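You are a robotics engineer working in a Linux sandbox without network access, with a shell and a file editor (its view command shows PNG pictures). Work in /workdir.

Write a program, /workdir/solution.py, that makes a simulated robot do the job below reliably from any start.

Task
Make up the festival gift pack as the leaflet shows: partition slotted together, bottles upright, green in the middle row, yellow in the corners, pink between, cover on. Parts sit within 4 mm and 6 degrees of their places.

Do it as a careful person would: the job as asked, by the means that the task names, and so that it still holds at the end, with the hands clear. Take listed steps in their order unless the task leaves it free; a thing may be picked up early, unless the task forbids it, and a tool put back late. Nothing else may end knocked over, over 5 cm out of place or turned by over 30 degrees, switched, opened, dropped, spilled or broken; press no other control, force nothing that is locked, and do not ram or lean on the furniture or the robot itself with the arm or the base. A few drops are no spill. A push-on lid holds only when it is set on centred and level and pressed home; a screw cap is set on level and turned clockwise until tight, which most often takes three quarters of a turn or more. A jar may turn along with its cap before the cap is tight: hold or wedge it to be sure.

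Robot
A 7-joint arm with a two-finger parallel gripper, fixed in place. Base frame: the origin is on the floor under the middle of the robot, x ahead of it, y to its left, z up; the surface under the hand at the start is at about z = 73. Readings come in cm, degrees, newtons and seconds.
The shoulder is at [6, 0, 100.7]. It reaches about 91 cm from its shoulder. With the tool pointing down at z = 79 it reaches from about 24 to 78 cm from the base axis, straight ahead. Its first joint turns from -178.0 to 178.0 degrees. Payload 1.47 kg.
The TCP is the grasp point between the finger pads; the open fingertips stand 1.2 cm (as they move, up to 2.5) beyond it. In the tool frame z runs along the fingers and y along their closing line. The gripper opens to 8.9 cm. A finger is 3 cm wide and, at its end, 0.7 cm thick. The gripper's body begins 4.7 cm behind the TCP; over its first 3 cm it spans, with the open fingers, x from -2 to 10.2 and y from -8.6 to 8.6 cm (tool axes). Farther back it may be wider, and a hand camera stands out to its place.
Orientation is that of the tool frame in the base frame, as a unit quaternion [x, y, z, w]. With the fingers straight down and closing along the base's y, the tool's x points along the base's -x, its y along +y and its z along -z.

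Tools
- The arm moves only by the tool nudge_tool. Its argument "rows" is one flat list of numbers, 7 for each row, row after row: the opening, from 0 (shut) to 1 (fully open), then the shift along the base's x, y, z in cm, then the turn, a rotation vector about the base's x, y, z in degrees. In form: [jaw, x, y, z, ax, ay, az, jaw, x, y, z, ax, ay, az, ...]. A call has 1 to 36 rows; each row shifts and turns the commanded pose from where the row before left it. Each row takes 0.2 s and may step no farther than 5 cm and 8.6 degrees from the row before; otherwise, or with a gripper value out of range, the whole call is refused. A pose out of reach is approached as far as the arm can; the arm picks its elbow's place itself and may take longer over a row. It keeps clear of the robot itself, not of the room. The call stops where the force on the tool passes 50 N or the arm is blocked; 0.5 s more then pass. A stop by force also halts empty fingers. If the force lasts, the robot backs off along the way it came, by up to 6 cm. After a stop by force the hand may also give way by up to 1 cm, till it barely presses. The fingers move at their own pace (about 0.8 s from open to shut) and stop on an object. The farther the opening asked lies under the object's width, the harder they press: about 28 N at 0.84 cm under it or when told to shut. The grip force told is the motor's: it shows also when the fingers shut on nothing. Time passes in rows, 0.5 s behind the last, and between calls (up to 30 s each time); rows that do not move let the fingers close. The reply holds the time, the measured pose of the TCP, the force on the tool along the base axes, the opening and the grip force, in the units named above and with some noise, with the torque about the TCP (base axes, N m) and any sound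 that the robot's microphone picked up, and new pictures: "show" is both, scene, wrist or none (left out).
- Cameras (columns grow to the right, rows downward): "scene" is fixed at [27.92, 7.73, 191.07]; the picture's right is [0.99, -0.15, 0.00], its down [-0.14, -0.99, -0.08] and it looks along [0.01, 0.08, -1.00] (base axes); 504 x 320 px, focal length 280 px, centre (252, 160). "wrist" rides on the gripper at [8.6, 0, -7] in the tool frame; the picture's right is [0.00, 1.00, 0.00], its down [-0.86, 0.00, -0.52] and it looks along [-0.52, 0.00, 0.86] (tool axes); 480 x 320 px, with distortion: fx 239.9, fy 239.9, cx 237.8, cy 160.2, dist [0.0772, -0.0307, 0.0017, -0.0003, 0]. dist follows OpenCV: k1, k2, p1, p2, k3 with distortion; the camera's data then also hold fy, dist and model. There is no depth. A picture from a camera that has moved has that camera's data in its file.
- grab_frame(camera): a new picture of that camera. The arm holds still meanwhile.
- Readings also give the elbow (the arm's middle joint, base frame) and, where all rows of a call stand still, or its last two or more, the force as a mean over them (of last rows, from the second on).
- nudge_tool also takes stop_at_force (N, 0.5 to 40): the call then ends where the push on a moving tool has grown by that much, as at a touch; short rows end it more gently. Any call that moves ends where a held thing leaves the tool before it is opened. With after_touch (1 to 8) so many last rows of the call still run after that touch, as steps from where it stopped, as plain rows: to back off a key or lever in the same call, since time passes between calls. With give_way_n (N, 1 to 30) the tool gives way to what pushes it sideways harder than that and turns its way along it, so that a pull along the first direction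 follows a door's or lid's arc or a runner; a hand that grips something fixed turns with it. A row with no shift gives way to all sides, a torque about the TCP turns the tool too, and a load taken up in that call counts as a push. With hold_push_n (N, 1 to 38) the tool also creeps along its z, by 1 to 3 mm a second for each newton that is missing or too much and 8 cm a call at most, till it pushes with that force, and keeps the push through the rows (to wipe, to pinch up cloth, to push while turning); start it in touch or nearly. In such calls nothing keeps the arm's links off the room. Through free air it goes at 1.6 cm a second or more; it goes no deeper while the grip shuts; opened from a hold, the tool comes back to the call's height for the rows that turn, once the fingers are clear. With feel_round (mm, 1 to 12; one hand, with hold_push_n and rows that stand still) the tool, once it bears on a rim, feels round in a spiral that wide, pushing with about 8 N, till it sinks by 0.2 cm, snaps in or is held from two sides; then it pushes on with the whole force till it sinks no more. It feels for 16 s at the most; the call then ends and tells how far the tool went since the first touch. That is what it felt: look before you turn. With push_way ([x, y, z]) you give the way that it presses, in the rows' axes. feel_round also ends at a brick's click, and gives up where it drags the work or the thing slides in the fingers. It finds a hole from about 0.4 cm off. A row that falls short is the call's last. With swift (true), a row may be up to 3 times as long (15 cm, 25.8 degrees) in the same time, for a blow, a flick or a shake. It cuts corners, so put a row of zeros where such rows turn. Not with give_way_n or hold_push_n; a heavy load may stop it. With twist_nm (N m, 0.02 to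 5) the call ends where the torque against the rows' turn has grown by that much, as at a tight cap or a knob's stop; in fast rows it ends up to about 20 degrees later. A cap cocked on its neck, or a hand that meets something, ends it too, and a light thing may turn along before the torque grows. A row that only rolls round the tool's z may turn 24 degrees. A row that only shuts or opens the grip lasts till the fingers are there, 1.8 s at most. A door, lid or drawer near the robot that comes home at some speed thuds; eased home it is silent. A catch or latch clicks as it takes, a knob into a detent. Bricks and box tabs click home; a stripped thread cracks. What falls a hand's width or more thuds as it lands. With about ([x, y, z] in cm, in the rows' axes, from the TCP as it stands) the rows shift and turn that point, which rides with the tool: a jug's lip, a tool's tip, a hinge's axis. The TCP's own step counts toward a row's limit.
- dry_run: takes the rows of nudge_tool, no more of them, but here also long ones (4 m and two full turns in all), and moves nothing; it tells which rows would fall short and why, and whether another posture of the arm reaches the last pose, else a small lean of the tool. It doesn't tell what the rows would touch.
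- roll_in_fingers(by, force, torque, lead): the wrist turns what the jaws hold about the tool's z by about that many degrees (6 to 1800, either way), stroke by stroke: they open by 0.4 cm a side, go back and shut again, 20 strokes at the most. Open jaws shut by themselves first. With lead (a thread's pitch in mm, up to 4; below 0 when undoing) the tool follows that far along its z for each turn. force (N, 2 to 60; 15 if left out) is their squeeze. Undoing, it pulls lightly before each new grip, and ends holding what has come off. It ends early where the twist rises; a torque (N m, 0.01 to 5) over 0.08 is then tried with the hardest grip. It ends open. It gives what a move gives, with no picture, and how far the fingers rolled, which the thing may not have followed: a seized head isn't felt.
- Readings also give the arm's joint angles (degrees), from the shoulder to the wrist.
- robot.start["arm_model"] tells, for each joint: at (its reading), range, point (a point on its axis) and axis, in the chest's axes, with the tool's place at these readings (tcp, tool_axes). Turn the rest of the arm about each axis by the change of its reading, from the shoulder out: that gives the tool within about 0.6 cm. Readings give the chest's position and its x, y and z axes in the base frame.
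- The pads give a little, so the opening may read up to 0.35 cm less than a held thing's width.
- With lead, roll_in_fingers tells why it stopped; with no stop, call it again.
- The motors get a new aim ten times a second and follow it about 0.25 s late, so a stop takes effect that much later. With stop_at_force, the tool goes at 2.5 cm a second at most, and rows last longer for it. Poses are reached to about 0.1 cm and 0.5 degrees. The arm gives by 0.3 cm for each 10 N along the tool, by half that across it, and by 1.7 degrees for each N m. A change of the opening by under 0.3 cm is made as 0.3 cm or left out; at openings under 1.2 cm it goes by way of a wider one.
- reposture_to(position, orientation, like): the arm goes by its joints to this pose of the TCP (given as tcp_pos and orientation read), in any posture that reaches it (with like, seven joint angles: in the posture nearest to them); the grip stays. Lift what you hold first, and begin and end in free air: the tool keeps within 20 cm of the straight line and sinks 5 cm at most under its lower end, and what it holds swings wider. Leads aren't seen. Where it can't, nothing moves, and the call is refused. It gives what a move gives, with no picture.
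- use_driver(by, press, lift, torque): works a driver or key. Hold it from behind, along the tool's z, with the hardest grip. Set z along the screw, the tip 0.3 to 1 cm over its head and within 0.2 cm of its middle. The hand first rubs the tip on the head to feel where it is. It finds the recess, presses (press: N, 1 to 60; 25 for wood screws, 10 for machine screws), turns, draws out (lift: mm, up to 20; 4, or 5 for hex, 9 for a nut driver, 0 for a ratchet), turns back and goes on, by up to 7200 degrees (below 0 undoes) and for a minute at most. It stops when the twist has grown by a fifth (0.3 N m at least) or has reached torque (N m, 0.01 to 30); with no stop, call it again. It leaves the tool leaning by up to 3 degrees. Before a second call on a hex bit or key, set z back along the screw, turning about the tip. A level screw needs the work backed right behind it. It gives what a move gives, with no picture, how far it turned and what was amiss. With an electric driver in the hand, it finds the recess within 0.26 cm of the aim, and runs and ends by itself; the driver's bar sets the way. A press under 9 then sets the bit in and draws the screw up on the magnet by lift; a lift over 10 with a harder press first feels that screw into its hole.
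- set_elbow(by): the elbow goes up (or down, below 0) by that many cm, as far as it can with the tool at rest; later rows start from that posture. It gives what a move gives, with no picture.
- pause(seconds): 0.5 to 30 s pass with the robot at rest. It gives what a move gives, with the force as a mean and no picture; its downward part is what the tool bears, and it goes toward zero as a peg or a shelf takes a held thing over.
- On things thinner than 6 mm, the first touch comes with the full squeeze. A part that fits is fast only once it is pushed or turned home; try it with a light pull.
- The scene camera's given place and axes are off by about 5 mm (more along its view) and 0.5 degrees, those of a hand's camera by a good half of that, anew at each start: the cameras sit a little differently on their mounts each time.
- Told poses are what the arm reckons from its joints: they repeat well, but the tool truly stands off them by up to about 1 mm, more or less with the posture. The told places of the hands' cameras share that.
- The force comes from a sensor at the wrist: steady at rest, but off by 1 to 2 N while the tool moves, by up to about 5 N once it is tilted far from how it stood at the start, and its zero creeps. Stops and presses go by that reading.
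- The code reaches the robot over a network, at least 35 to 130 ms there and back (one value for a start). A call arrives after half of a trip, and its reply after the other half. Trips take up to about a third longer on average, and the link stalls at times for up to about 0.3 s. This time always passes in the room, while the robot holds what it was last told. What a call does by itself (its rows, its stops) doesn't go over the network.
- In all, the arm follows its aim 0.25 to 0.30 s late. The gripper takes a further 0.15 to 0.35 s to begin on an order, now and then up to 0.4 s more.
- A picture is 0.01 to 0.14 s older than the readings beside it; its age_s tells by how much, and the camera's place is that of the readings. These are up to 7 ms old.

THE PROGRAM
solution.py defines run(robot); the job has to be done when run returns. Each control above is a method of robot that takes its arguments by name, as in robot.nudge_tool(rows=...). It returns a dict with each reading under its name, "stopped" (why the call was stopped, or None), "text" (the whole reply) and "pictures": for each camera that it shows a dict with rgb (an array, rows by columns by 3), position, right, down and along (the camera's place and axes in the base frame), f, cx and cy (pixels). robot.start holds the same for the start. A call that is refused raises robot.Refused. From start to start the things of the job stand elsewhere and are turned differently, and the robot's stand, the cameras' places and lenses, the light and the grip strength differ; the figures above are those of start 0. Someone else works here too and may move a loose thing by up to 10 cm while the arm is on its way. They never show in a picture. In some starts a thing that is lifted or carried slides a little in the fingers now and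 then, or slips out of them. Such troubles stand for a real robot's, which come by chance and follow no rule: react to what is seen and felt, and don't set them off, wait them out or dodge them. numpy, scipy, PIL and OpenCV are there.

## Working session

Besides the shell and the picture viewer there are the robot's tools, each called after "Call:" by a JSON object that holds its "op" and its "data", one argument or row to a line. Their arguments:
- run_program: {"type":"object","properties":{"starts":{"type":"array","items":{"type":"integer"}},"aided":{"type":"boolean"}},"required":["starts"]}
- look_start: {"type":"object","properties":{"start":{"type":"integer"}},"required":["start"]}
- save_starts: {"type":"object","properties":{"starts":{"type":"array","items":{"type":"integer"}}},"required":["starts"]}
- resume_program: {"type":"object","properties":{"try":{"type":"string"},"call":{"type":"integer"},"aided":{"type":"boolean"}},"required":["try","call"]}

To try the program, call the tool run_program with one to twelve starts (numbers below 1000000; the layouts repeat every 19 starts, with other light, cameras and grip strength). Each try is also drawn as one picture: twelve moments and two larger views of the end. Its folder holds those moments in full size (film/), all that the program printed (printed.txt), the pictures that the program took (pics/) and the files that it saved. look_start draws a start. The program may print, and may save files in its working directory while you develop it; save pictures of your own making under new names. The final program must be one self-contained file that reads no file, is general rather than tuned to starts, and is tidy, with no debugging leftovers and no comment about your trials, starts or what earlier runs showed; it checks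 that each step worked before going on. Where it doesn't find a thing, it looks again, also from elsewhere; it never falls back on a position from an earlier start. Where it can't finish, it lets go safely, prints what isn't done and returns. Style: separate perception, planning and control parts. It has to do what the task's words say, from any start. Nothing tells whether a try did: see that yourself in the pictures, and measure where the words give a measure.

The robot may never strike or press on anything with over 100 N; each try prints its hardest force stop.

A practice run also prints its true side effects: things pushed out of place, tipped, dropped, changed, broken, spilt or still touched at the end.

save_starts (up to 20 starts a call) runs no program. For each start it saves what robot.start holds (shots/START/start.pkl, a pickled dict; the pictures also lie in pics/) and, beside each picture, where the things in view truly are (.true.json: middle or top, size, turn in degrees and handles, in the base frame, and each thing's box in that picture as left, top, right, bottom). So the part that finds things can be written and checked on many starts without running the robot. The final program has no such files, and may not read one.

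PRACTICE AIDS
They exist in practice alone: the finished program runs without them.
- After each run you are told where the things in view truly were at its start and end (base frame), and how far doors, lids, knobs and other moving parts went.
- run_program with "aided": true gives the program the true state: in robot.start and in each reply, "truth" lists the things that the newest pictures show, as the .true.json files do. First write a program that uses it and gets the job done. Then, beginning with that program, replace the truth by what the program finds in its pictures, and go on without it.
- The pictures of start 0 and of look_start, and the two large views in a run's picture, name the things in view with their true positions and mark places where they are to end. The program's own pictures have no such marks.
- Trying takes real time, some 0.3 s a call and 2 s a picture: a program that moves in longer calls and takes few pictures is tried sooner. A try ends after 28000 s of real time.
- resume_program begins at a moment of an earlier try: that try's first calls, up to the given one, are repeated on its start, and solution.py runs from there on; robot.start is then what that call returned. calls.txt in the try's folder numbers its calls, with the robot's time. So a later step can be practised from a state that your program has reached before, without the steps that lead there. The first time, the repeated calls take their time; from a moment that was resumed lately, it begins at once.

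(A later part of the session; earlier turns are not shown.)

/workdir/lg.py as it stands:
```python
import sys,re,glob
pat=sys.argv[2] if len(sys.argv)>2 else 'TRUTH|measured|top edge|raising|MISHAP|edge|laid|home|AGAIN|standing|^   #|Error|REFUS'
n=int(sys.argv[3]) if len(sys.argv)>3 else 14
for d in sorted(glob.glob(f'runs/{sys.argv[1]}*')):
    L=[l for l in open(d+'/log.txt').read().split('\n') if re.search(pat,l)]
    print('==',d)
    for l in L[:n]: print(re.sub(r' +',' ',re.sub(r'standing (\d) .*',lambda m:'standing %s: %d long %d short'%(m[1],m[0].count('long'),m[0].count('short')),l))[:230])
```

Call:
{"op": "run_program", "data": {
  "starts": [0,1,2,3,4,5,6,7,8,11,12,14],
  "aided": true
}}

```text
start 0: the program ran to its end; ended at 937 s after 385 calls; force stops 0; side effects: none; picture: runs/025_start0/film.png
truly, at the start (base frame, cm): gift pack base middle [31.3, 34.1, 76.0], turned 71.0 degrees; gift pack cover middle [16.3, 65.4, 79.5], turned -38.0 degrees; long partition strip middle [8.3, 55.0, 76.8], turned -38.0 degrees; long partition strip middle [9.7, 56.8, 76.8], turned -38.0 degrees; short partition strip middle [4.1, 49.6, 76.8], turned -38.0 degrees; short partition strip middle [5.5, 51.4, 76.8], turned -38.0 degrees; short partition strip middle [6.9, 53.2, 76.8], turned -38.0 degrees; mango sherbet bottle middle [49.2, 1.7, 80.0], turned 72.0 degrees; rose sherbet bottle middle [54.8, -4.0, 80.0], turned 63.0 degrees; rose sherbet bottle middle [60.3, 1.3, 80.0], turned 45.0 degrees; mango sherbet bottle middle [54.6, 7.0, 80.0], turned 54.0 degrees; khus sherbet bottle middle [41.6, 7.7, 80.0], turned -62.0 degrees; khus sherbet bottle middle [48.9, 14.6, 80.0], turned 51.0 degrees; khus sherbet bottle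 middle [54.5, 18.0, 80.0], turned 45.0 degrees; khus sherbet bottle middle [59.9, 23.4, 80.0], turned 27.0 degrees; mango sherbet bottle middle [60.1, 12.3, 80.0], turned 36.0 degrees
truly, at the end (base frame, cm): gift pack base middle [30.2, 32.3, 76.0], turned 73.0 degrees; gift pack cover middle [15.7, 64.6, 79.5], turned -40.0 degrees; long partition strip middle [14.7, 47.7, 77.2], turned -45.0 degrees; long partition strip middle [8.4, 56.1, 76.8], turned -41.0 degrees; short partition strip middle [2.5, 49.0, 76.8], turned -41.0 degrees; short partition strip middle [4.0, 50.8, 76.8], turned -41.0 degrees; short partition strip middle [5.5, 52.5, 76.8], turned -41.0 degrees; mango sherbet bottle middle [49.2, 1.7, 80.0], turned 72.0 degrees; rose sherbet bottle middle [54.8, -4.0, 80.0], turned 63.0 degrees; rose sherbet bottle middle [60.3, 1.3, 80.0], turned 45.0 degrees; mango sherbet bottle middle [54.6, 7.0, 80.0], turned 54.0 degrees; khus sherbet bottle middle [41.6, 7.7, 80.0], turned -62.0 degrees; khus sherbet bottle middle [48.9, 14.6, 80.0], turned 51.0 degrees; khus sherbet bottle middle [54.5, 18.0, 80.0], turned 45.0 degrees; khus sherbet bottle middle [59.9, 23.4, 80.0], turned 27.0 degrees; mango sherbet bottle middle [60.1, 12.3, 80.0], turned 36.0 degrees
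long strip: the part slipped out of the fingers
long strip: the part does not go into its place
long strip: the fingers met something on their way down
long strip: the fingers met something on their way down
long strip: the fingers met something on their way down
long strip: the fingers met something on their way down
long strip: the fingers met something on their way down
long strip: the fingers met something on their way down
Stopped: the long strip could not be put in its place.
Not put in place: long strip, long strip, short strip, short strip, short strip, green bottle, green bottle, green bottle, green bottle, pink bottle, pink bottle, pink bottle, pink bottle, yellow bottle, yellow bottle, yellow bottle, yellow bottle, cover

start 1: the program ran to its end; ended at 265 s after 103 calls; force stops 0; side effects: none; picture: runs/025_start1/film.png
truly, at the start (base frame, cm): gift pack base middle [30.6, 48.5, 76.0], turned -130.0 degrees; gift pack cover middle [13.9, 79.0, 79.5], turned -44.0 degrees; long partition strip middle [4.9, 69.5, 76.8], turned -44.0 degrees; long partition strip middle [6.5, 71.2, 76.8], turned -44.0 degrees; short partition strip middle [0.1, 64.5, 76.8], turned -44.0 degrees; short partition strip middle [1.7, 66.2, 76.8], turned -44.0 degrees; short partition strip middle [3.3, 67.9, 76.8], turned -44.0 degrees; mango sherbet bottle middle [45.9, 14.9, 80.0], turned 66.0 degrees; rose sherbet bottle middle [52.5, 8.5, 80.0], turned -124.0 degrees; rose sherbet bottle middle [56.8, 13.4, 80.0], turned 39.0 degrees; mango sherbet bottle middle [51.8, 19.7, 80.0], turned 48.0 degrees; khus sherbet bottle middle [40.9, 21.2, 80.0], turned 12.0 degrees; khus sherbet bottle middle [46.8, 25.9, 80.0], turned 57.0 degrees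; khus sherbet bottle middle [52.8, 30.6, 80.0], turned 39.0 degrees; khus sherbet bottle middle [58.7, 35.4, 80.0], turned 21.0 degrees; mango sherbet bottle middle [57.8, 24.4, 80.0], turned 30.0 degrees
truly, at the end (base frame, cm): gift pack base middle [30.5, 48.5, 76.0], turned -130.0 degrees; gift pack cover middle [14.0, 79.1, 79.5], turned -43.0 degrees; long partition strip middle [28.4, 50.2, 76.8], turned -130.0 degrees; long partition strip middle [7.1, 71.9, 78.0], turned -43.0 degrees; short partition strip middle [0.2, 64.5, 76.8], turned -43.0 degrees; short partition strip middle [1.8, 66.2, 76.8], turned -43.0 degrees; short partition strip middle [3.4, 67.9, 76.8], turned -43.0 degrees; mango sherbet bottle middle [45.9, 14.9, 80.0], turned 66.0 degrees; rose sherbet bottle middle [52.5, 8.5, 80.0], turned -124.0 degrees; rose sherbet bottle middle [56.8, 13.4, 80.0], turned 39.0 degrees; mango sherbet bottle middle [51.8, 19.7, 80.0], turned 48.0 degrees; khus sherbet bottle middle [46.8, 25.9, 80.0], turned 57.0 degrees; khus sherbet bottle middle [52.8, 30.6, 80.0], turned 39.0 degrees; khus sherbet bottle middle [58.7, 35.4, 80.0], turned 21.0 degrees; mango sherbet bottle middle [57.8, 24.4, 80.0], turned 30.0 degrees; rose sherbet bottle middle [62.8, 18.1, 80.0], turned 21.0 degrees
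long strip: the part slipped out of the fingers
long strip: the part slipped out of the fingers
Stopped: a strip has fallen where the fingers cannot get round it.
Not put in place: long strip, short strip, short strip, short strip, green bottle, green bottle, green bottle, green bottle, pink bottle, pink bottle, pink bottle, pink bottle, yellow bottle, yellow bottle, yellow bottle, yellow bottle, cover

start 2: the program ran to its end; ended at 894 s after 395 calls; force stops 0; side effects: none; picture: runs/025_start2/film.png
truly, at the start (base frame, cm): gift pack base middle [45.7, -1.2, 76.0], turned -86.0 degrees; gift pack cover middle [53.4, 32.1, 79.5], turned -89.0 degrees; long partition strip middle [40.3, 32.0, 76.8], turned -89.0 degrees; long partition strip middle [42.6, 32.0, 76.8], turned -89.0 degrees; short partition strip middle [33.4, 31.9, 76.8], turned -89.0 degrees; short partition strip middle [35.7, 31.9, 76.8], turned -89.0 degrees; short partition strip middle [38.0, 31.9, 76.8], turned -89.0 degrees; mango sherbet bottle middle [33.8, -33.6, 80.0], turned 39.0 degrees; rose sherbet bottle middle [33.9, -43.0, 80.0], turned -175.0 degrees; rose sherbet bottle middle [42.9, -39.9, 80.0], turned 12.0 degrees; mango sherbet bottle middle [41.3, -32.1, 80.0], turned 21.0 degrees; khus sherbet bottle middle [32.2, -25.8, 80.0], turned -15.0 degrees; khus sherbet bottle middle [39.6, -24.2, 80.0], turned 30.0 degrees; khus sherbet bottle middle [47.1, -22.7, 80.0], turned 12.0 degrees; khus sherbet bottle middle [54.5, -21.1, 80.0], turned -6.0 degrees; mango sherbet bottle middle [48.7, -30.5, 80.0], turned 3.0 degrees
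truly, at the end (base frame, cm): gift pack base middle [45.7, -1.2, 76.0], turned -85.0 degrees; gift pack cover middle [52.6, 32.1, 79.5], turned -90.0 degrees; long partition strip middle [48.3, -1.1, 76.8], turned 95.0 degrees; long partition strip middle [43.0, -1.5, 76.8], turned 95.0 degrees; short partition strip middle [45.7, -1.3, 76.8], turned -175.0 degrees; short partition strip middle [46.1, -6.6, 76.8], turned -176.0 degrees; short partition strip middle [45.2, 4.0, 76.8], turned -175.0 degrees; mango sherbet bottle middle [33.8, -33.6, 80.0], turned 39.0 degrees; rose sherbet bottle middle [33.9, -43.0, 80.0], turned -175.0 degrees; rose sherbet bottle middle [42.9, -39.9, 80.0], turned 12.0 degrees; mango sherbet bottle middle [41.3, -32.1, 80.0], turned 21.0 degrees; khus sherbet bottle middle [32.2, -25.8, 80.0], turned -15.0 degrees; khus sherbet bottle middle [39.6, -24.2, 80.0], turned 30.0 degrees; khus sherbet bottle middle [47.1, -22.7, 80.0], turned 12.0 degrees; khus sherbet bottle middle [54.5, -21.1, 80.0], turned -6.0 degrees; mango sherbet bottle middle [48.7, -30.5, 80.0], turned 3.0 degrees
long strip: the part slipped out of the fingers
long strip: the part slipped out of the fingers
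short strip: the part slipped out of the fingers
short strip: the fingers met something on their way down
short strip: the fingers did not get hold of the part
short strip: the fingers did not get hold of the part
short strip: the fingers met something on their way down
short strip: the part slipped out of the fingers
short strip: the part slipped out of the fingers
The gift pack is made up.

start 3: the program ran to its end; ended at 555 s after 238 calls; force stops 0; side effects: none; picture: runs/025_start3/film.png
truly, at the start (base frame, cm): gift pack base middle [32.9, 51.5, 76.0], turned 107.0 degrees; gift pack cover middle [14.8, 80.3, 79.5], turned -39.0 degrees; long partition strip middle [6.6, 70.1, 76.8], turned -39.0 degrees; long partition strip middle [8.0, 71.9, 76.8], turned -39.0 degrees; short partition strip middle [2.3, 64.7, 76.8], turned -39.0 degrees; short partition strip middle [3.7, 66.5, 76.8], turned -39.0 degrees; short partition strip middle [5.2, 68.3, 76.8], turned -39.0 degrees; mango sherbet bottle middle [44.6, 20.2, 80.0], turned 20.0 degrees; rose sherbet bottle middle [50.6, 13.6, 80.0], turned 57.0 degrees; rose sherbet bottle middle [56.5, 18.4, 80.0], turned 39.0 degrees; mango sherbet bottle middle [51.4, 24.6, 80.0], turned 48.0 degrees; khus sherbet bottle middle [40.4, 26.0, 80.0], turned 12.0 degrees; khus sherbet bottle middle [46.3, 30.8, 80.0], turned 57.0 degrees; khus sherbet bottle middle [52.2, 35.6, 80.0], turned 39.0 degrees; khus sherbet bottle middle [56.5, 40.9, 80.0], turned -122.0 degrees; mango sherbet bottle middle [57.1, 31.4, 80.0], turned -140.0 degrees
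truly, at the end (base frame, cm): gift pack base middle [32.9, 51.5, 76.0], turned 107.0 degrees; gift pack cover middle [14.6, 80.1, 79.5], turned -39.0 degrees; long partition strip middle [35.4, 52.2, 76.8], turned -73.0 degrees; long partition strip middle [30.4, 50.6, 76.8], turned -73.0 degrees; short partition strip middle [32.9, 51.3, 76.8], turned -163.0 degrees; short partition strip middle [11.1, 75.3, 82.9], turned -39.0 degrees; short partition strip middle [4.9, 68.0, 76.8], turned -39.0 degrees; mango sherbet bottle middle [44.6, 20.2, 80.0], turned 20.0 degrees; rose sherbet bottle middle [50.6, 13.6, 80.0], turned 57.0 degrees; rose sherbet bottle middle [56.5, 18.4, 80.0], turned 39.0 degrees; mango sherbet bottle middle [51.4, 24.6, 80.0], turned 48.0 degrees; khus sherbet bottle middle [40.4, 26.0, 80.0], turned 12.0 degrees; khus sherbet bottle middle [46.3, 30.8, 80.0], turned 57.0 degrees; khus sherbet bottle middle [52.2, 35.6, 80.0], turned 39.0 degrees; khus sherbet bottle middle [56.5, 40.9, 80.0], turned -122.0 degrees; mango sherbet bottle middle [57.1, 31.4, 80.0], turned -140.0 degrees
long strip: the part slipped out of the fingers
long strip: the part slipped out of the fingers
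short strip: the part slipped out of the fingers
short strip: the part slipped out of the fingers
short strip: the fingers did not get hold of the part
Stopped: the cover could not be found again.
Not put in place: short strip, short strip, green bottle, green bottle, green bottle, green bottle, pink bottle, pink bottle, pink bottle, pink bottle, yellow bottle, yellow bottle, yellow bottle, yellow bottle, cover

start 4: the program ran to its end; ended at 400 s after 141 calls; force stops 0; side effects: none; picture: runs/025_start4/film.png
truly, at the start (base frame, cm): gift pack base middle [30.3, 38.8, 76.0], turned -145.0 degrees; gift pack cover middle [18.5, 64.2, 79.5], turned -47.0 degrees; long partition strip middle [8.8, 55.4, 76.8], turned -47.0 degrees; long partition strip middle [10.5, 56.9, 76.8], turned -47.0 degrees; short partition strip middle [3.8, 50.7, 76.8], turned -47.0 degrees; short partition strip middle [5.4, 52.2, 76.8], turned -47.0 degrees; short partition strip middle [7.1, 53.8, 76.8], turned -47.0 degrees; mango sherbet bottle middle [53.8, -0.3, 80.0], turned 82.0 degrees; rose sherbet bottle middle [60.3, -4.9, 80.0], turned 73.0 degrees; rose sherbet bottle middle [64.7, 1.4, 80.0], turned 55.0 degrees; mango sherbet bottle middle [58.1, 5.9, 80.0], turned 64.0 degrees; khus sherbet bottle middle [47.2, 4.2, 80.0], turned 28.0 degrees; khus sherbet bottle middle [51.5, 10.5, 80.0], turned 73.0 degrees; khus sherbet bottle middle [55.8, 16.7, 80.0], turned 55.0 degrees; khus sherbet bottle middle [60.2, 23.0, 80.0], turned 37.0 degrees; mango sherbet bottle middle [62.4, 12.2, 80.0], turned 46.0 degrees
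truly, at the end (base frame, cm): gift pack base middle [30.3, 38.8, 76.0], turned -145.0 degrees; gift pack cover middle [18.5, 64.3, 79.5], turned -47.0 degrees; long partition strip middle [14.6, 60.4, 82.9], turned 133.0 degrees; long partition strip middle [10.5, 56.9, 76.8], turned -47.0 degrees; short partition strip middle [3.8, 50.7, 76.8], turned -47.0 degrees; short partition strip middle [5.4, 52.2, 76.8], turned -47.0 degrees; short partition strip middle [7.1, 53.8, 76.8], turned -47.0 degrees; mango sherbet bottle middle [53.8, -0.3, 80.0], turned 82.0 degrees; rose sherbet bottle middle [60.3, -4.9, 80.0], turned 73.0 degrees; rose sherbet bottle middle [64.7, 1.4, 80.0], turned 55.0 degrees; mango sherbet bottle middle [58.1, 5.9, 80.0], turned 64.0 degrees; khus sherbet bottle middle [47.2, 4.2, 80.0], turned 28.0 degrees; khus sherbet bottle middle [51.5, 10.5, 80.0], turned 73.0 degrees; khus sherbet bottle middle [55.8, 16.7, 80.0], turned 55.0 degrees; khus sherbet bottle middle [60.2, 23.0, 80.0], turned 37.0 degrees; mango sherbet bottle middle [62.4, 12.2, 80.0], turned 46.0 degrees
long strip: the part slipped out of the fingers
long strip: the fingers did not get hold of the part
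long strip: the fingers did not get hold of the part
Stopped: a strip has fallen where the fingers cannot get round it.
Not put in place: long strip, long strip, short strip, short strip, short strip, green bottle, green bottle, green bottle, green bottle, pink bottle, pink bottle, pink bottle, pink bottle, yellow bottle, yellow bottle, yellow bottle, yellow bottle, cover

start 5: the program ran to its end; ended at 702 s after 313 calls; force stops 0; side effects: none; picture: runs/025_start5/film.png
truly, at the start (base frame, cm): gift pack base middle [43.1, 45.7, 76.0], turned -143.0 degrees; gift pack cover middle [23.2, 69.7, 79.5], turned -44.0 degrees; long partition strip middle [14.1, 60.4, 76.8], turned -44.0 degrees; long partition strip middle [15.7, 62.0, 76.8], turned -44.0 degrees; short partition strip middle [9.2, 55.5, 76.8], turned -44.0 degrees; short partition strip middle [10.9, 57.1, 76.8], turned -44.0 degrees; short partition strip middle [12.5, 58.7, 76.8], turned -44.0 degrees; mango sherbet bottle middle [53.0, 16.7, 80.0], turned 76.0 degrees; rose sherbet bottle middle [58.4, 9.9, 80.0], turned 126.0 degrees; rose sherbet bottle middle [64.0, 17.1, 80.0], turned 49.0 degrees; mango sherbet bottle middle [58.0, 22.4, 80.0], turned 58.0 degrees; khus sherbet bottle middle [47.0, 22.0, 80.0], turned 22.0 degrees; khus sherbet bottle middle [52.0, 27.7, 80.0], turned 67.0 degrees; khus sherbet bottle middle [57.0, 33.4, 80.0], turned 49.0 degrees; khus sherbet bottle middle [62.0, 39.1, 80.0], turned 31.0 degrees; mango sherbet bottle middle [63.0, 28.1, 80.0], turned 40.0 degrees
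truly, at the end (base frame, cm): gift pack base middle [43.1, 45.7, 76.0], turned -143.0 degrees; gift pack cover middle [23.7, 70.2, 79.5], turned -45.0 degrees; long partition strip middle [41.6, 47.8, 76.8], turned -143.0 degrees; long partition strip middle [44.7, 43.5, 76.8], turned -143.0 degrees; short partition strip middle [43.2, 45.7, 76.8], turned -53.0 degrees; short partition strip middle [47.4, 48.8, 76.8], turned -54.0 degrees; short partition strip middle [38.9, 42.5, 76.8], turned -53.0 degrees; mango sherbet bottle middle [53.0, 16.7, 80.0], turned 76.0 degrees; rose sherbet bottle middle [58.4, 9.9, 80.0], turned 126.0 degrees; rose sherbet bottle middle [64.0, 17.1, 80.0], turned 49.0 degrees; mango sherbet bottle middle [58.0, 22.4, 80.0], turned 58.0 degrees; khus sherbet bottle middle [47.0, 22.0, 80.0], turned 22.0 degrees; khus sherbet bottle middle [52.0, 27.7, 80.0], turned 67.0 degrees; khus sherbet bottle middle [57.0, 33.4, 80.0], turned 49.0 degrees; khus sherbet bottle middle [62.0, 39.1, 80.0], turned 31.0 degrees; mango sherbet bottle middle [63.0, 28.1, 80.0], turned 40.0 degrees
long strip: the part slipped out of the fingers
long strip: the part slipped out of the fingers
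short strip: the part slipped out of the fingers
short strip: the fingers met something on their way down
short strip: the fingers met something on their way down
short strip: the part slipped out of the fingers
short strip: the part slipped out of the fingers
The gift pack is made up.

start 6: the program ran to its end; ended at 269 s after 108 calls; force stops 0; side effects: none; picture: runs/025_start6/film.png
truly, at the start (base frame, cm): gift pack base middle [33.3, 37.3, 76.0], turned 41.0 degrees; gift pack cover middle [15.6, 65.8, 79.5], turned -45.0 degrees; long partition strip middle [6.3, 56.6, 76.8], turned -45.0 degrees; long partition strip middle [7.9, 58.2, 76.8], turned -45.0 degrees; short partition strip middle [1.4, 51.7, 76.8], turned -45.0 degrees; short partition strip middle [3.0, 53.3, 76.8], turned -45.0 degrees; short partition strip middle [4.7, 55.0, 76.8], turned -45.0 degrees; mango sherbet bottle middle [47.6, 6.8, 80.0], turned 74.0 degrees; rose sherbet bottle middle [53.9, -0.4, 80.0], turned 155.0 degrees; rose sherbet bottle middle [58.6, 7.0, 80.0], turned 47.0 degrees; mango sherbet bottle middle [52.7, 12.4, 80.0], turned 56.0 degrees; khus sherbet bottle middle [41.7, 12.2, 80.0], turned 20.0 degrees; khus sherbet bottle middle [46.8, 17.8, 80.0], turned 65.0 degrees; khus sherbet bottle middle [51.9, 23.4, 80.0], turned 47.0 degrees; khus sherbet bottle middle [57.1, 29.0, 80.0], turned 29.0 degrees; mango sherbet bottle middle [57.8, 18.0, 80.0], turned 38.0 degrees
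truly, at the end (base frame, cm): gift pack base middle [33.3, 37.4, 76.0], turned 41.0 degrees; gift pack cover middle [15.6, 65.8, 79.5], turned -45.0 degrees; long partition strip middle [31.6, 39.4, 76.8], turned -139.0 degrees; long partition strip middle [26.8, 51.8, 73.1], turned -129.0 degrees; short partition strip middle [1.4, 51.7, 76.8], turned -45.0 degrees; short partition strip middle [3.0, 53.3, 76.8], turned -45.0 degrees; short partition strip middle [4.7, 55.0, 76.8], turned -45.0 degrees; mango sherbet bottle middle [47.6, 6.8, 80.0], turned 74.0 degrees; rose sherbet bottle middle [53.9, -0.4, 80.0], turned 155.0 degrees; rose sherbet bottle middle [58.6, 7.0, 80.0], turned 47.0 degrees; mango sherbet bottle middle [52.7, 12.4, 80.0], turned 56.0 degrees; khus sherbet bottle middle [41.7, 12.2, 80.0], turned 20.0 degrees; khus sherbet bottle middle [46.8, 17.8, 80.0], turned 65.0 degrees; khus sherbet bottle middle [51.9, 23.4, 80.0], turned 47.0 degrees; khus sherbet bottle middle [57.1, 29.0, 80.0], turned 29.0 degrees; mango sherbet bottle middle [57.8, 18.0, 80.0], turned 38.0 degrees
long strip: the part slipped out of the fingers
long strip: the part slipped out of the fingers
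Stopped: a strip has fallen where the fingers cannot get round it.
Not put in place: long strip, short strip, short strip, short strip, green bottle, green bottle, green bottle, green bottle, pink bottle, pink bottle, pink bottle, pink bottle, yellow bottle, yellow bottle, yellow bottle, yellow bottle, cover

start 7: the program ran to its end; ended at 1003 s after 384 calls; force stops 0; side effects: none; picture: runs/025_start7/film.png
truly, at the start (base frame, cm): gift pack base middle [40.9, 34.5, 76.0], turned -134.0 degrees; gift pack cover middle [28.0, 64.9, 79.5], turned -63.0 degrees; long partition strip middle [16.3, 58.9, 76.8], turned -63.0 degrees; long partition strip middle [18.4, 60.0, 76.8], turned -63.0 degrees; short partition strip middle [10.2, 55.8, 76.8], turned -63.0 degrees; short partition strip middle [12.3, 56.8, 76.8], turned -63.0 degrees; short partition strip middle [14.3, 57.9, 76.8], turned -63.0 degrees; mango sherbet bottle middle [57.6, 4.7, 80.0], turned -44.0 degrees; rose sherbet bottle middle [63.5, 0.8, 80.0], turned 59.0 degrees; rose sherbet bottle middle [69.3, 5.8, 80.0], turned 41.0 degrees; mango sherbet bottle middle [64.0, 11.9, 80.0], turned 50.0 degrees; khus sherbet bottle middle [53.0, 12.9, 80.0], turned 14.0 degrees; khus sherbet bottle middle [58.7, 17.9, 80.0], turned 59.0 degrees; khus sherbet bottle middle [64.5, 22.9, 80.0], turned 41.0 degrees; khus sherbet bottle middle [70.2, 27.9, 80.0], turned 23.0 degrees; mango sherbet bottle middle [69.7, 16.9, 80.0], turned 32.0 degrees
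truly, at the end (base frame, cm): gift pack base middle [40.9, 34.5, 76.0], turned -134.0 degrees; gift pack cover middle [28.0, 64.9, 79.5], turned -63.0 degrees; long partition strip middle [38.9, 36.3, 76.8], turned -134.0 degrees; long partition strip middle [19.6, 55.6, 76.2], turned -63.0 degrees; short partition strip middle [10.2, 55.8, 76.8], turned -63.0 degrees; short partition strip middle [12.3, 56.8, 76.8], turned -63.0 degrees; short partition strip middle [14.3, 57.8, 76.8], turned -63.0 degrees; mango sherbet bottle middle [57.6, 4.7, 80.0], turned -44.0 degrees; rose sherbet bottle middle [63.5, 0.8, 80.0], turned 59.0 degrees; rose sherbet bottle middle [69.3, 5.8, 80.0], turned 41.0 degrees; mango sherbet bottle middle [64.0, 11.9, 80.0], turned 50.0 degrees; khus sherbet bottle middle [53.0, 12.9, 80.0], turned 14.0 degrees; khus sherbet bottle middle [58.7, 17.9, 80.0], turned 59.0 degrees; khus sherbet bottle middle [64.5, 22.9, 80.0], turned 41.0 degrees; khus sherbet bottle middle [70.2, 27.9, 80.0], turned 23.0 degrees; mango sherbet bottle middle [69.7, 16.9, 80.0], turned 32.0 degrees
long strip: the part slipped out of the fingers
long strip: the fingers met something on their way down
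long strip: the part slipped out of the fingers
long strip: the fingers did not get hold of the part
long strip: the fingers did not get hold of the part
long strip: the fingers did not get hold of the part
long strip: the fingers did not get hold of the part
long strip: the fingers did not get hold of the part
long strip: the fingers did not get hold of the part
long strip: the fingers did not get hold of the part
Stopped: the long strip could not be put in its place.
Not put in place: long strip, short strip, short strip, short strip, green bottle, green bottle, green bottle, green bottle, pink bottle, pink bottle, pink bottle, pink bottle, yellow bottle, yellow bottle, yellow bottle, yellow bottle, cover

start 8: the program ran to its end; ended at 615 s after 269 calls; force stops 0; side effects: none; picture: runs/025_start8/film.png
truly, at the start (base frame, cm): gift pack base middle [56.9, 15.6, 76.0], turned -16.0 degrees; gift pack cover middle [61.3, 47.9, 79.5], turned 79.0 degrees; long partition strip middle [47.6, 46.3, 76.8], turned -102.0 degrees; long partition strip middle [49.9, 45.8, 76.8], turned -102.0 degrees; short partition strip middle [40.9, 47.7, 76.8], turned -102.0 degrees; short partition strip middle [43.1, 47.2, 76.8], turned -102.0 degrees; short partition strip middle [45.4, 46.7, 76.8], turned -102.0 degrees; mango sherbet bottle middle [41.8, -11.6, 80.0], turned 20.0 degrees; rose sherbet bottle middle [40.9, -19.6, 80.0], turned 11.0 degrees; rose sherbet bottle middle [48.5, -20.5, 80.0], turned -7.0 degrees; mango sherbet bottle middle [49.4, -12.5, 80.0], turned 2.0 degrees; khus sherbet bottle middle [42.8, -3.7, 80.0], turned -34.0 degrees; khus sherbet bottle middle [50.3, -4.6, 80.0], turned 11.0 degrees; khus sherbet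 bottle middle [57.9, -5.4, 80.0], turned -7.0 degrees; khus sherbet bottle middle [65.4, -6.3, 80.0], turned -25.0 degrees; mango sherbet bottle middle [56.9, -13.4, 80.0], turned -16.0 degrees
truly, at the end (base frame, cm): gift pack base middle [56.9, 15.6, 76.0], turned -16.0 degrees; gift pack cover middle [61.3, 48.0, 79.5], turned 80.0 degrees; long partition strip middle [57.6, 18.1, 76.8], turned 164.0 degrees; long partition strip middle [56.1, 13.0, 76.8], turned 164.0 degrees; short partition strip middle [56.8, 15.6, 76.8], turned -106.0 degrees; short partition strip middle [61.9, 14.1, 76.8], turned -106.0 degrees; short partition strip middle [51.7, 17.0, 76.8], turned -106.0 degrees; mango sherbet bottle middle [41.8, -11.6, 80.0], turned 20.0 degrees; rose sherbet bottle middle [40.9, -19.6, 80.0], turned 11.0 degrees; rose sherbet bottle middle [48.5, -20.5, 80.0], turned -7.0 degrees; mango sherbet bottle middle [49.4, -12.5, 80.0], turned 2.0 degrees; khus sherbet bottle middle [42.8, -3.7, 80.0], turned -34.0 degrees; khus sherbet bottle middle [50.3, -4.6, 80.0], turned 11.0 degrees; khus sherbet bottle middle [57.9, -5.4, 80.0], turned -7.0 degrees; khus sherbet bottle middle [65.4, -6.3, 80.0], turned -25.0 degrees; mango sherbet bottle middle [56.9, -13.4, 80.0], turned -16.0 degrees
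long strip: the part slipped out of the fingers
long strip: the part slipped out of the fingers
short strip: the part slipped out of the fingers
short strip: the part slipped out of the fingers
short strip: the fingers did not get hold of the part
short strip: the part slipped out of the fingers
The gift pack is made up.

start 11: the program ran to its end; ended at 449 s after 203 calls; force stops 0; side effects: none; picture: runs/025_start11/film.png
truly, at the start (base frame, cm): gift pack base middle [34.8, 30.1, 76.0], turned 4.0 degrees; gift pack cover middle [22.2, 59.7, 79.5], turned -43.0 degrees; long partition strip middle [13.2, 50.1, 76.8], turned -43.0 degrees; long partition strip middle [14.8, 51.8, 76.8], turned -43.0 degrees; short partition strip middle [8.5, 45.1, 76.8], turned -43.0 degrees; short partition strip middle [10.1, 46.8, 76.8], turned -43.0 degrees; short partition strip middle [11.7, 48.5, 76.8], turned -43.0 degrees; mango sherbet bottle middle [55.1, -2.1, 80.0], turned -60.0 degrees; rose sherbet bottle middle [64.1, -8.8, 80.0], turned 49.0 degrees; rose sherbet bottle middle [68.3, -2.2, 80.0], turned 46.0 degrees; mango sherbet bottle middle [62.6, 3.4, 80.0], turned 55.0 degrees; khus sherbet bottle middle [50.1, 3.1, 80.0], turned 121.0 degrees; khus sherbet bottle middle [56.9, 9.0, 80.0], turned 64.0 degrees; khus sherbet bottle middle [62.2, 14.4, 80.0], turned 46.0 degrees; khus sherbet bottle middle [67.5, 19.8, 80.0], turned 28.0 degrees; mango sherbet bottle middle [67.9, 8.8, 80.0], turned 37.0 degrees
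truly, at the end (base frame, cm): gift pack base middle [34.8, 30.1, 76.0], turned 4.0 degrees; gift pack cover middle [21.8, 59.5, 79.5], turned -42.0 degrees; long partition strip middle [34.6, 32.7, 76.8], turned -176.0 degrees; long partition strip middle [35.1, 27.4, 76.8], turned -176.0 degrees; short partition strip middle [34.8, 30.0, 76.8], turned -86.0 degrees; short partition strip middle [27.4, 41.9, 73.7], turned 1.0 degrees; short partition strip middle [11.4, 48.1, 76.8], turned -42.0 degrees; mango sherbet bottle middle [55.1, -2.1, 80.0], turned -60.0 degrees; rose sherbet bottle middle [64.1, -8.8, 80.0], turned 49.0 degrees; rose sherbet bottle middle [68.3, -2.2, 80.0], turned 46.0 degrees; mango sherbet bottle middle [62.6, 3.4, 80.0], turned 55.0 degrees; khus sherbet bottle middle [50.1, 3.1, 80.0], turned 121.0 degrees; khus sherbet bottle middle [56.9, 9.0, 80.0], turned 64.0 degrees; khus sherbet bottle middle [62.2, 14.4, 80.0], turned 46.0 degrees; khus sherbet bottle middle [67.5, 19.8, 80.0], turned 28.0 degrees; mango sherbet bottle middle [67.9, 8.8, 80.0], turned 37.0 degrees
long strip: the part slipped out of the fingers
long strip: the part slipped out of the fingers
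short strip: the part slipped out of the fingers
short strip: the part slipped out of the fingers
Stopped: a strip has fallen where the fingers cannot get round it.
Not put in place: short strip, short strip, green bottle, green bottle, green bottle, green bottle, pink bottle, pink bottle, pink bottle, pink bottle, yellow bottle, yellow bottle, yellow bottle, yellow bottle, cover

start 12: the program ran to its end; ended at 270 s after 106 calls; force stops 0; side effects: none; picture: runs/025_start12/film.png
truly, at the start (base frame, cm): gift pack base middle [35.6, 47.2, 76.0], turned -163.0 degrees; gift pack cover middle [21.2, 74.5, 79.5], turned -50.0 degrees; long partition strip middle [11.2, 66.1, 76.8], turned -50.0 degrees; long partition strip middle [13.0, 67.5, 76.8], turned -50.0 degrees; short partition strip middle [5.9, 61.6, 76.8], turned -50.0 degrees; short partition strip middle [7.7, 63.1, 76.8], turned -50.0 degrees; short partition strip middle [9.4, 64.6, 76.8], turned -50.0 degrees; mango sherbet bottle middle [45.9, 17.7, 80.0], turned 81.0 degrees; rose sherbet bottle middle [52.4, 10.6, 80.0], turned -129.0 degrees; rose sherbet bottle middle [58.4, 17.2, 80.0], turned 38.0 degrees; mango sherbet bottle middle [53.5, 23.5, 80.0], turned 47.0 degrees; khus sherbet bottle middle [42.6, 25.1, 80.0], turned 11.0 degrees; khus sherbet bottle middle [48.6, 29.8, 80.0], turned 56.0 degrees; khus sherbet bottle middle [54.6, 34.5, 80.0], turned 38.0 degrees; khus sherbet bottle middle [60.6, 39.1, 80.0], turned 20.0 degrees; mango sherbet bottle middle [59.5, 28.2, 80.0], turned 29.0 degrees
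truly, at the end (base frame, cm): gift pack base middle [35.6, 47.2, 76.0], turned -163.0 degrees; gift pack cover middle [21.2, 74.5, 79.5], turned -50.0 degrees; long partition strip middle [34.8, 49.7, 76.8], turned -163.0 degrees; long partition strip middle [28.6, 60.3, 73.7], turned -150.0 degrees; short partition strip middle [5.9, 61.6, 76.8], turned -50.0 degrees; short partition strip middle [7.7, 63.1, 76.8], turned -50.0 degrees; short partition strip middle [9.4, 64.6, 76.8], turned -50.0 degrees; mango sherbet bottle middle [45.9, 17.7, 80.0], turned 81.0 degrees; rose sherbet bottle middle [52.4, 10.6, 80.0], turned -129.0 degrees; rose sherbet bottle middle [58.4, 17.2, 80.0], turned 38.0 degrees; mango sherbet bottle middle [53.5, 23.5, 80.0], turned 47.0 degrees; khus sherbet bottle middle [42.6, 25.1, 80.0], turned 11.0 degrees; khus sherbet bottle middle [48.6, 29.8, 80.0], turned 56.0 degrees; khus sherbet bottle middle [54.6, 34.5, 80.0], turned 38.0 degrees; khus sherbet bottle middle [60.6, 39.1, 80.0], turned 20.0 degrees; mango sherbet bottle middle [59.5, 28.2, 80.0], turned 29.0 degrees
long strip: the part slipped out of the fingers
long strip: the part slipped out of the fingers
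Stopped: a strip has fallen where the fingers cannot get round it.
Not put in place: long strip, short strip, short strip, short strip, green bottle, green bottle, green bottle, green bottle, pink bottle, pink bottle, pink bottle, pink bottle, yellow bottle, yellow bottle, yellow bottle, yellow bottle, cover

start 14: the program ran to its end; ended at 790 s after 329 calls; force stops 0; side effects: none; picture: runs/025_start14/film.png
truly, at the start (base frame, cm): gift pack base middle [39.4, 47.6, 76.0], turned 153.0 degrees; gift pack cover middle [16.1, 77.6, 79.5], turned -48.0 degrees; long partition strip middle [6.4, 68.8, 76.8], turned -48.0 degrees; long partition strip middle [8.1, 70.3, 76.8], turned -48.0 degrees; short partition strip middle [1.3, 64.1, 76.8], turned -48.0 degrees; short partition strip middle [3.0, 65.7, 76.8], turned -48.0 degrees; short partition strip middle [4.7, 67.2, 76.8], turned -48.0 degrees; mango sherbet bottle middle [49.8, 14.3, 80.0], turned 70.0 degrees; rose sherbet bottle middle [56.0, 9.8, 80.0], turned -131.0 degrees; rose sherbet bottle middle [60.9, 13.7, 80.0], turned 43.0 degrees; mango sherbet bottle middle [55.4, 19.5, 80.0], turned 52.0 degrees; khus sherbet bottle middle [44.3, 20.1, 80.0], turned 16.0 degrees; khus sherbet bottle middle [49.9, 25.3, 80.0], turned 61.0 degrees; khus sherbet bottle middle [55.4, 30.5, 80.0], turned 43.0 degrees; khus sherbet bottle middle [60.9, 35.8, 80.0], turned 25.0 degrees; mango sherbet bottle middle [60.9, 24.7, 80.0], turned 34.0 degrees
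truly, at the end (base frame, cm): gift pack base middle [39.4, 47.6, 76.0], turned 153.0 degrees; gift pack cover middle [15.7, 77.1, 79.5], turned -48.0 degrees; long partition strip middle [38.2, 45.3, 76.8], turned 153.0 degrees; long partition strip middle [40.6, 50.0, 76.8], turned 153.0 degrees; short partition strip middle [39.4, 47.6, 76.8], turned -117.0 degrees; short partition strip middle [44.2, 45.2, 76.8], turned -117.0 degrees; short partition strip middle [34.7, 50.0, 76.8], turned -117.0 degrees; mango sherbet bottle middle [49.8, 14.3, 80.0], turned 70.0 degrees; rose sherbet bottle middle [56.0, 9.8, 80.0], turned -131.0 degrees; rose sherbet bottle middle [60.9, 13.7, 80.0], turned 43.0 degrees; mango sherbet bottle middle [55.4, 19.5, 80.0], turned 52.0 degrees; khus sherbet bottle middle [44.3, 20.1, 80.0], turned 16.0 degrees; khus sherbet bottle middle [49.9, 25.3, 80.0], turned 61.0 degrees; khus sherbet bottle middle [55.4, 30.5, 80.0], turned 43.0 degrees; khus sherbet bottle middle [60.9, 35.8, 80.0], turned 25.0 degrees; mango sherbet bottle middle [60.9, 24.7, 80.0], turned 34.0 degrees
long strip: the part slipped out of the fingers
long strip: no long strip stands free in the rack
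long strip: the fingers did not get hold of the part
long strip: the part slipped out of the fingers
short strip: the part slipped out of the fingers
short strip: the part slipped out of the fingers
short strip: the part slipped out of the fingers
The gift pack is made up.
```

```bash
cd /workdir && python lg.py 025_start[013] "DROPPED|TRUTH|measured|ends|raising|edge|laid|gripped|MISHAP|AGAIN|home" 32 | cut -c1-210
```

```text
== runs/025_start0
#25 gripped 0.28 [ 0.02 -0.03 0.82]
#28 DROPPED 5 (21.71 45.13 94.88)
#28 MISHAP the part slipped out of the fingers
#36 TRUTH ((long (15.90 49.30 77.40) -38.00 50))
#51 measured 0.67 48.63 [15.89 49.31 77.35] <[17.5 50.91 79.32] yaw 150.7 tilt 49.1> [[17.51 50.95 79.19] yaw 147.1 tilt 49.0 sup 0.45 n 226 sd [0. 0.02 0.01 0. 0.1 0.15]]
#51 ends [[17.51 50.95 79.19] yaw 147.1 tilt 49.0 sup 0.45 n 230 sd [0.01 0. 0. 0. 0. 0. ]] 0.00
#51 raising <[15.77 48.55 81.02] yaw 142.0 tilt 16.1> 15.00 lean 0 depth 1.70 0.00 askew -0.00 along -4.50 2.09
#58 gripped 0.52 [ 4.43 -0.05 0.88]
#78 AGAIN
#94 AGAIN
#110 AGAIN
#131 AGAIN
#153 AGAIN
#173 AGAIN
#174 MISHAP the part does not go into its place
#186 TRUTH ((long (15.40 48.40 77.50) -49.00 40))
#208 measured 0.73 38.66 [15.46 48.48 77.53] <[17.21 49.33 79.82] yaw 140.4 tilt 40.2> [[17.08 49.22 79.83] yaw 140.6 tilt 40.2 sup 0.49 n 266 sd [0. 0.01 0.01 0. 0.09 0.09]]
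#208 ends [[17.06 49.25 79.84] yaw 140.6 tilt 40.2 sup 0.66 n 274 sd [0.01 0. 0. 0. 0. 0. ]] 0.04
#208 raising <[15.39 47.46 80.99] yaw 134.3 tilt 19.2> 15.00 lean 0 depth 1.70 1.05 askew 0.00 along 0 1.23
#213 MISHAP the fingers met something on their way down
#221 TRUTH ((long (15.40 48.40 77.50) -49.00 40))
#243 measured 0.72 38.67 [15.45 48.46 77.51] <[17.19 49.31 79.8 ] yaw 140.6 tilt 40.3> [[17.07 49.21 79.81] yaw 140.7 tilt 40.2 sup 0.52 n 277 sd [0. 0.01 0.01 0. 0.1 0.09]]
#243 ends [[17.06 49.22 79.81] yaw 140.7 tilt 40.2 sup 0.60 n 276 sd [0.01 0. 0. 0. 0. 0. ]] 0.02
#243 raising <[15.39 47.43 80.96] yaw 134.3 tilt 19.3> 15.00 lean 0 depth 1.70 1.05 askew -7.00 along 0 1.33
#248 MISHAP the fingers met something on their way down
#256 TRUTH ((long (15.40 48.40 77.50) -49.00 40))
#271 measured 0.72 38.23 [15.48 48.46 77.49] <[17.21 49.3 79.79] yaw 140.5 tilt 39.9> [[17.09 49.19 79.81] yaw 140.5 tilt 39.8 sup 0.54 n 281 sd [0. 0.01 0.01 0. 0.09 0.09]]
#271 ends [[17.07 49.22 79.82] yaw 140.5 tilt 39.8 sup 0.58 n 286 sd [0.01 0. 0. 0. 0. 0. ]] 0.03
#271 raising <[15.52 47.56 80.9 ] yaw 134.3 tilt 19.2> 15.00 lean 0 depth 1.70 1.05 askew -7.00 along 0 1.33
#276 MISHAP the fingers met something on their way down
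#284 TRUTH ((long (15.40 48.40 77.50) -49.00 40))
#299 measured 0.73 38.55 [15.47 48.45 77.48] <[17.21 49.3 79.77] yaw 140.6 tilt 40.2> [[17.09 49.19 79.8 ] yaw 140.6 tilt 40.1 sup 0.52 n 273 sd [0. 0.01 0.01 0. 0.09 0.09]]
== runs/025_start1
#25 gripped 0.29 [ 0.21 -0.06 0.84]
#27 DROPPED 3 (4.98 69.32 87.81)
#27 MISHAP the part slipped out of the fingers
#35 TRUTH ((long (5.30 69.40 77.90) -43.00 8))
#50 measured 0.24 -1.51 [ 5.28 69.51 77.74] <[ 5.47 69.44 80.74] yaw -42.8 tilt 3.9> [[ 5.5 69.46 80.82] yaw -42.9 tilt 6.2 sup 0.96 n 420 sd [0. 0. 0.01 0. 0.14 0.04]]
#50 ends [[ 5.53 69.43 80.81] yaw -42.9 tilt 6.2 sup 0.53 n 433 sd [0.01 0. 0. 0. 0. 0. ]] 0.04
#50 raising <[ 5.5 69.46 80.82] yaw -42.9 tilt 6.2> -1.53 lean 8 depth 1.15 0.00 askew -0.00 along 0 0.95
#57 gripped 0.32 [0.16 0.11 1.25]
#63 home True [-0.01 0.01 -0.15]
#77 gripped 0.32 [ 0.34 -0.01 1.45]
#79 DROPPED 5 (6.80 70.70 89.78)
#79 MISHAP the part slipped out of the fingers
#87 TRUTH ((long (7.10 71.90 78.00) -43.00 18))
#102 measured 0.47 -19.61 [ 7.08 71.99 78. ] <[ 7.75 72.74 80.83] yaw -43.2 tilt 19.6> [[ 7.59 72.56 80.74] yaw -43.0 tilt 19.6 sup 0.85 n 369 sd [0. 0.01 0.02 0. 0.17 0.1 ]]
#102 ends [[ 7.57 72.59 80.74] yaw -43.0 tilt 19.6 sup 0.49 n 363 sd [0.01 0. 0. 0. 0. 0. ]] -0.03
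== runs/025_start11
#25 gripped 0.28 [-0.04 0.06 0.77]
#28 DROPPED 5 (18.90 47.41 94.91)
#28 MISHAP the part slipped out of the fingers
#36 TRUTH ((long (16.10 47.70 77.70) -45.00 5))
#52 measured 0.22 3.73 [16.02 47.72 78.03] <[16.15 47.32 81. ] yaw -45.4 tilt 8.0> [[16.31 47.54 80.69] yaw -45.7 tilt 6.4 sup 1.00 n 459 sd [0. 0. 0.01 0. 0.1 0.04]]
#52 ends [[16.36 47.5 80.69] yaw -45.7 tilt 6.4 sup 0.54 n 464 sd [0.01 0. 0. 0. 0. 0. ]] 0.06
#52 raising <[16.31 47.54 80.69] yaw -45.7 tilt 6.4> 3.70 lean 0 depth 1.70 0.00 askew -0.00 along 0 0.95
#59 gripped 0.32 [0.01 0.19 0.71]
#65 home True [ 0.02 -0.01 -0.16]
#79 gripped 0.32 [0.01 0.02 1.44]
#81 DROPPED 3 (14.63 51.61 88.27)
#81 MISHAP the part slipped out of the fingers
#89 TRUTH ()
#107 gripped 0.28 [-0.03 -0.02 0.83]
#113 home True [-0.01 0.04 -0.02]
#127 gripped 0.28 [0. 0.02 0.79]
#129 DROPPED 4 (8.37 44.63 88.25)
#129 MISHAP the part slipped out of the fingers
#137 TRUTH ()
#155 gripped 0.28 [0. 0.05 0.79]
#161 home True [0.03 0.04 0. ]
#175 gripped 0.28 [-0.03 0.02 0.79]
#178 DROPPED 7 (30.52 38.95 94.92)
#178 MISHAP the part slipped out of the fingers
#186 TRUTH ((short (27.40 41.90 73.70) 1.00 87))
#202 measured 0.73 86.54 [27.38 41.89 73.68] <[27.33 44.88 73.86] yaw -133.9 tilt 86.5> [[27.34 44.84 74.09] yaw -143.5 tilt 86.5 sup 0.45 n 182 sd [0. 0.03 0.01 0. 0.08 0.31]]
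== runs/025_start12
#25 gripped 0.29 [ 0. -0.02 0.82]
#27 DROPPED 4 (11.06 66.01 88.26)
#27 MISHAP the part slipped out of the fingers
#35 TRUTH ()
#52 gripped 0.29 [-0.03 0.04 0.85]
#58 home True [ 0.05 -0.06 -0.01]
#72 gripped 0.29 [ 0.16 -0.04 1.38]
#75 DROPPED 12 (31.27 51.69 95.48)
#75 MISHAP the part slipped out of the fingers
#83 TRUTH ((long (28.60 60.30 73.70) -150.00 96))
#105 measured 0.73 -99.83 [28.45 60.34 73.59] <[29.88 57.76 73.08] yaw 39.8 tilt 80.2> [[29.9 57.75 73.43] yaw 36.6 tilt 80.2 sup 0.48 n 249 sd [0. 0.02 0.01 0. 0.07 0.18]]
== runs/025_start14
#25 gripped 0.28 [ 0.24 -0.03 0.81]
#27 DROPPED 4 (6.64 68.46 88.24)
#27 MISHAP the part slipped out of the fingers
#35 TRUTH ((long (5.40 67.90 78.00) -48.00 28))
#66 gripped 0.31 [0.17 0.02 1.7 ]
#72 home True [ 0.02 0.02 -0.06]
#86 MISHAP no long strip stands free in the rack
#93 TRUTH ((long (5.40 67.90 78.00) -48.00 29))
#108 measured 0.37 -30.28 [ 5.21 67.81 78.04] <[ 4.08 66.81 80.63] yaw 132.4 tilt 30.3> [[ 4.21 66.93 80.55] yaw 132.1 tilt 30.3 sup 0.58 n 296 sd [0. 0.01 0.01 0. 0.14 0.09]]
#108 ends [[ 4.24 66.9 80.55] yaw 132.1 tilt 30.3 sup 0.66 n 309 sd [0.01 0. 0. 0. 0. 0. ]] -0.04
#108 raising <[ 4.24 66.9 80.55] yaw 132.1 tilt 30.3> -30.28 lean 0 depth 1.70 0.00 askew 0.00 along 0 0.95
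#116 gripped 0.84 [-0.13 0.1 1.03]
#117 MISHAP the fingers did not get hold of the part
#125 TRUTH ()
#142 gripped 0.28 [0.17 0.02 0.71]
#144 DROPPED 5 (6.55 68.66 89.20)
#144 MISHAP the part slipped out of the fingers
#152 TRUTH ()
#169 gripped 0.28 [0.21 0.11 0.79]
#175 home True [-0.09 0.05 -0.01]
#189 gripped 0.31 [-0.03 -0.07 0.85]
#192 DROPPED 5 (15.04 61.53 94.97)
#192 MISHAP the part slipped out of the fingers
#200 TRUTH ((short (14.20 62.20 77.00) -52.00 47))
#215 measured 0.70 -45.84 [14.17 62.3 76.9 ] <[16.19 63.2 78.93] yaw -38.2 tilt 47.5> [[16.08 63.09 79. ] yaw -38.3 tilt 47.2 sup 0.54 n 211 sd [0. 0.02 0.01 0. 0.16 0.22]]
#215 ends [[16.05 63.12 79.01] yaw -38.3 tilt 47.2 sup 0.32 n 212 sd [0.02 0. 0. 0. 0. 0. ]] -0.04
#215 raising <[15.2 62.11 79.98] yaw -44.1 tilt 32.7> -30.00 lean 8 depth 1.70 0.55 askew 0.00 along 5.20 1.27
#222 gripped 0.31 [5.32 0.12 1.65]
#230 home True [-0.02 -0.01 0.47]
#244 gripped 0.31 [ 0.04 -0.03 0.85]
#246 DROPPED 3 (2.37 65.20 87.83)
#246 MISHAP the part slipped out of the fingers
== runs/025_start3
#25 gripped 0.29 [0.5 0.04 0.9 ]
#27 DROPPED 4 (7.13 69.71 88.12)
#27 MISHAP the part slipped out of the fingers
#35 TRUTH ()
#53 gripped 0.29 [0.47 0.02 0.88]
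#59 home True [ 0.03 -0.02 -0.01]
#73 gripped 0.29 [0.21 0.03 1.66]
#75 DROPPED 5 (8.48 71.39 90.06)
#75 MISHAP the part slipped out of the fingers
#83 TRUTH ()
#101 gripped 0.32 [ 0.24 -0.09 1.69]
#107 home True [0.05 0.02 0.02]
#121 gripped 0.29 [-0.01 0.04 0.77]
#123 DROPPED 6 (2.22 64.72 91.59)
#123 MISHAP the part slipped out of the fingers
#131 TRUTH ()
#149 gripped 0.29 [ 0.03 -0.05 0.8 ]
#155 home True [ 0.06 0.04 -0.01]
#169 gripped 0.29 [-0.01 -0.02 0.82]
#172 DROPPED 3 (9.10 64.57 94.93)
#172 MISHAP the part slipped out of the fingers
#180 TRUTH ((short (5.40 62.30 75.40) -41.00 90))
#196 measured 0.63 87.83 [ 5.42 62.38 75.17] <[ 3.45 60.12 75.28] yaw 37.5 tilt 87.9> [[ 3.4 60.11 75.44] yaw 37.5 tilt 87.9 sup 0.48 n 194 sd [0. 0.02 0.01 0. 0.07 0.3 ]]
#201 edge touch False 24 6 [-0.39 -0.04 0.99] (-0.02 0.02 -0.01) [0.2 0.1 0.1]
#202 edges 6.01 [0.23 0.23 0.25]
#205 laid [-0.06 -0.02 1.05]
#206 raising <[ 8.84 72.88 87.35] yaw -38.9 tilt 45.0> 45.00 lean 0 depth 1.70 0.55 askew 0.00 along 0 2.10
#213 gripped 0.00 [ 0.02 -0.09 0.78]
#214 MISHAP the fingers did not get hold of the part
#222 TRUTH ((short (11.10 75.30 82.90) -39.00 90))
```

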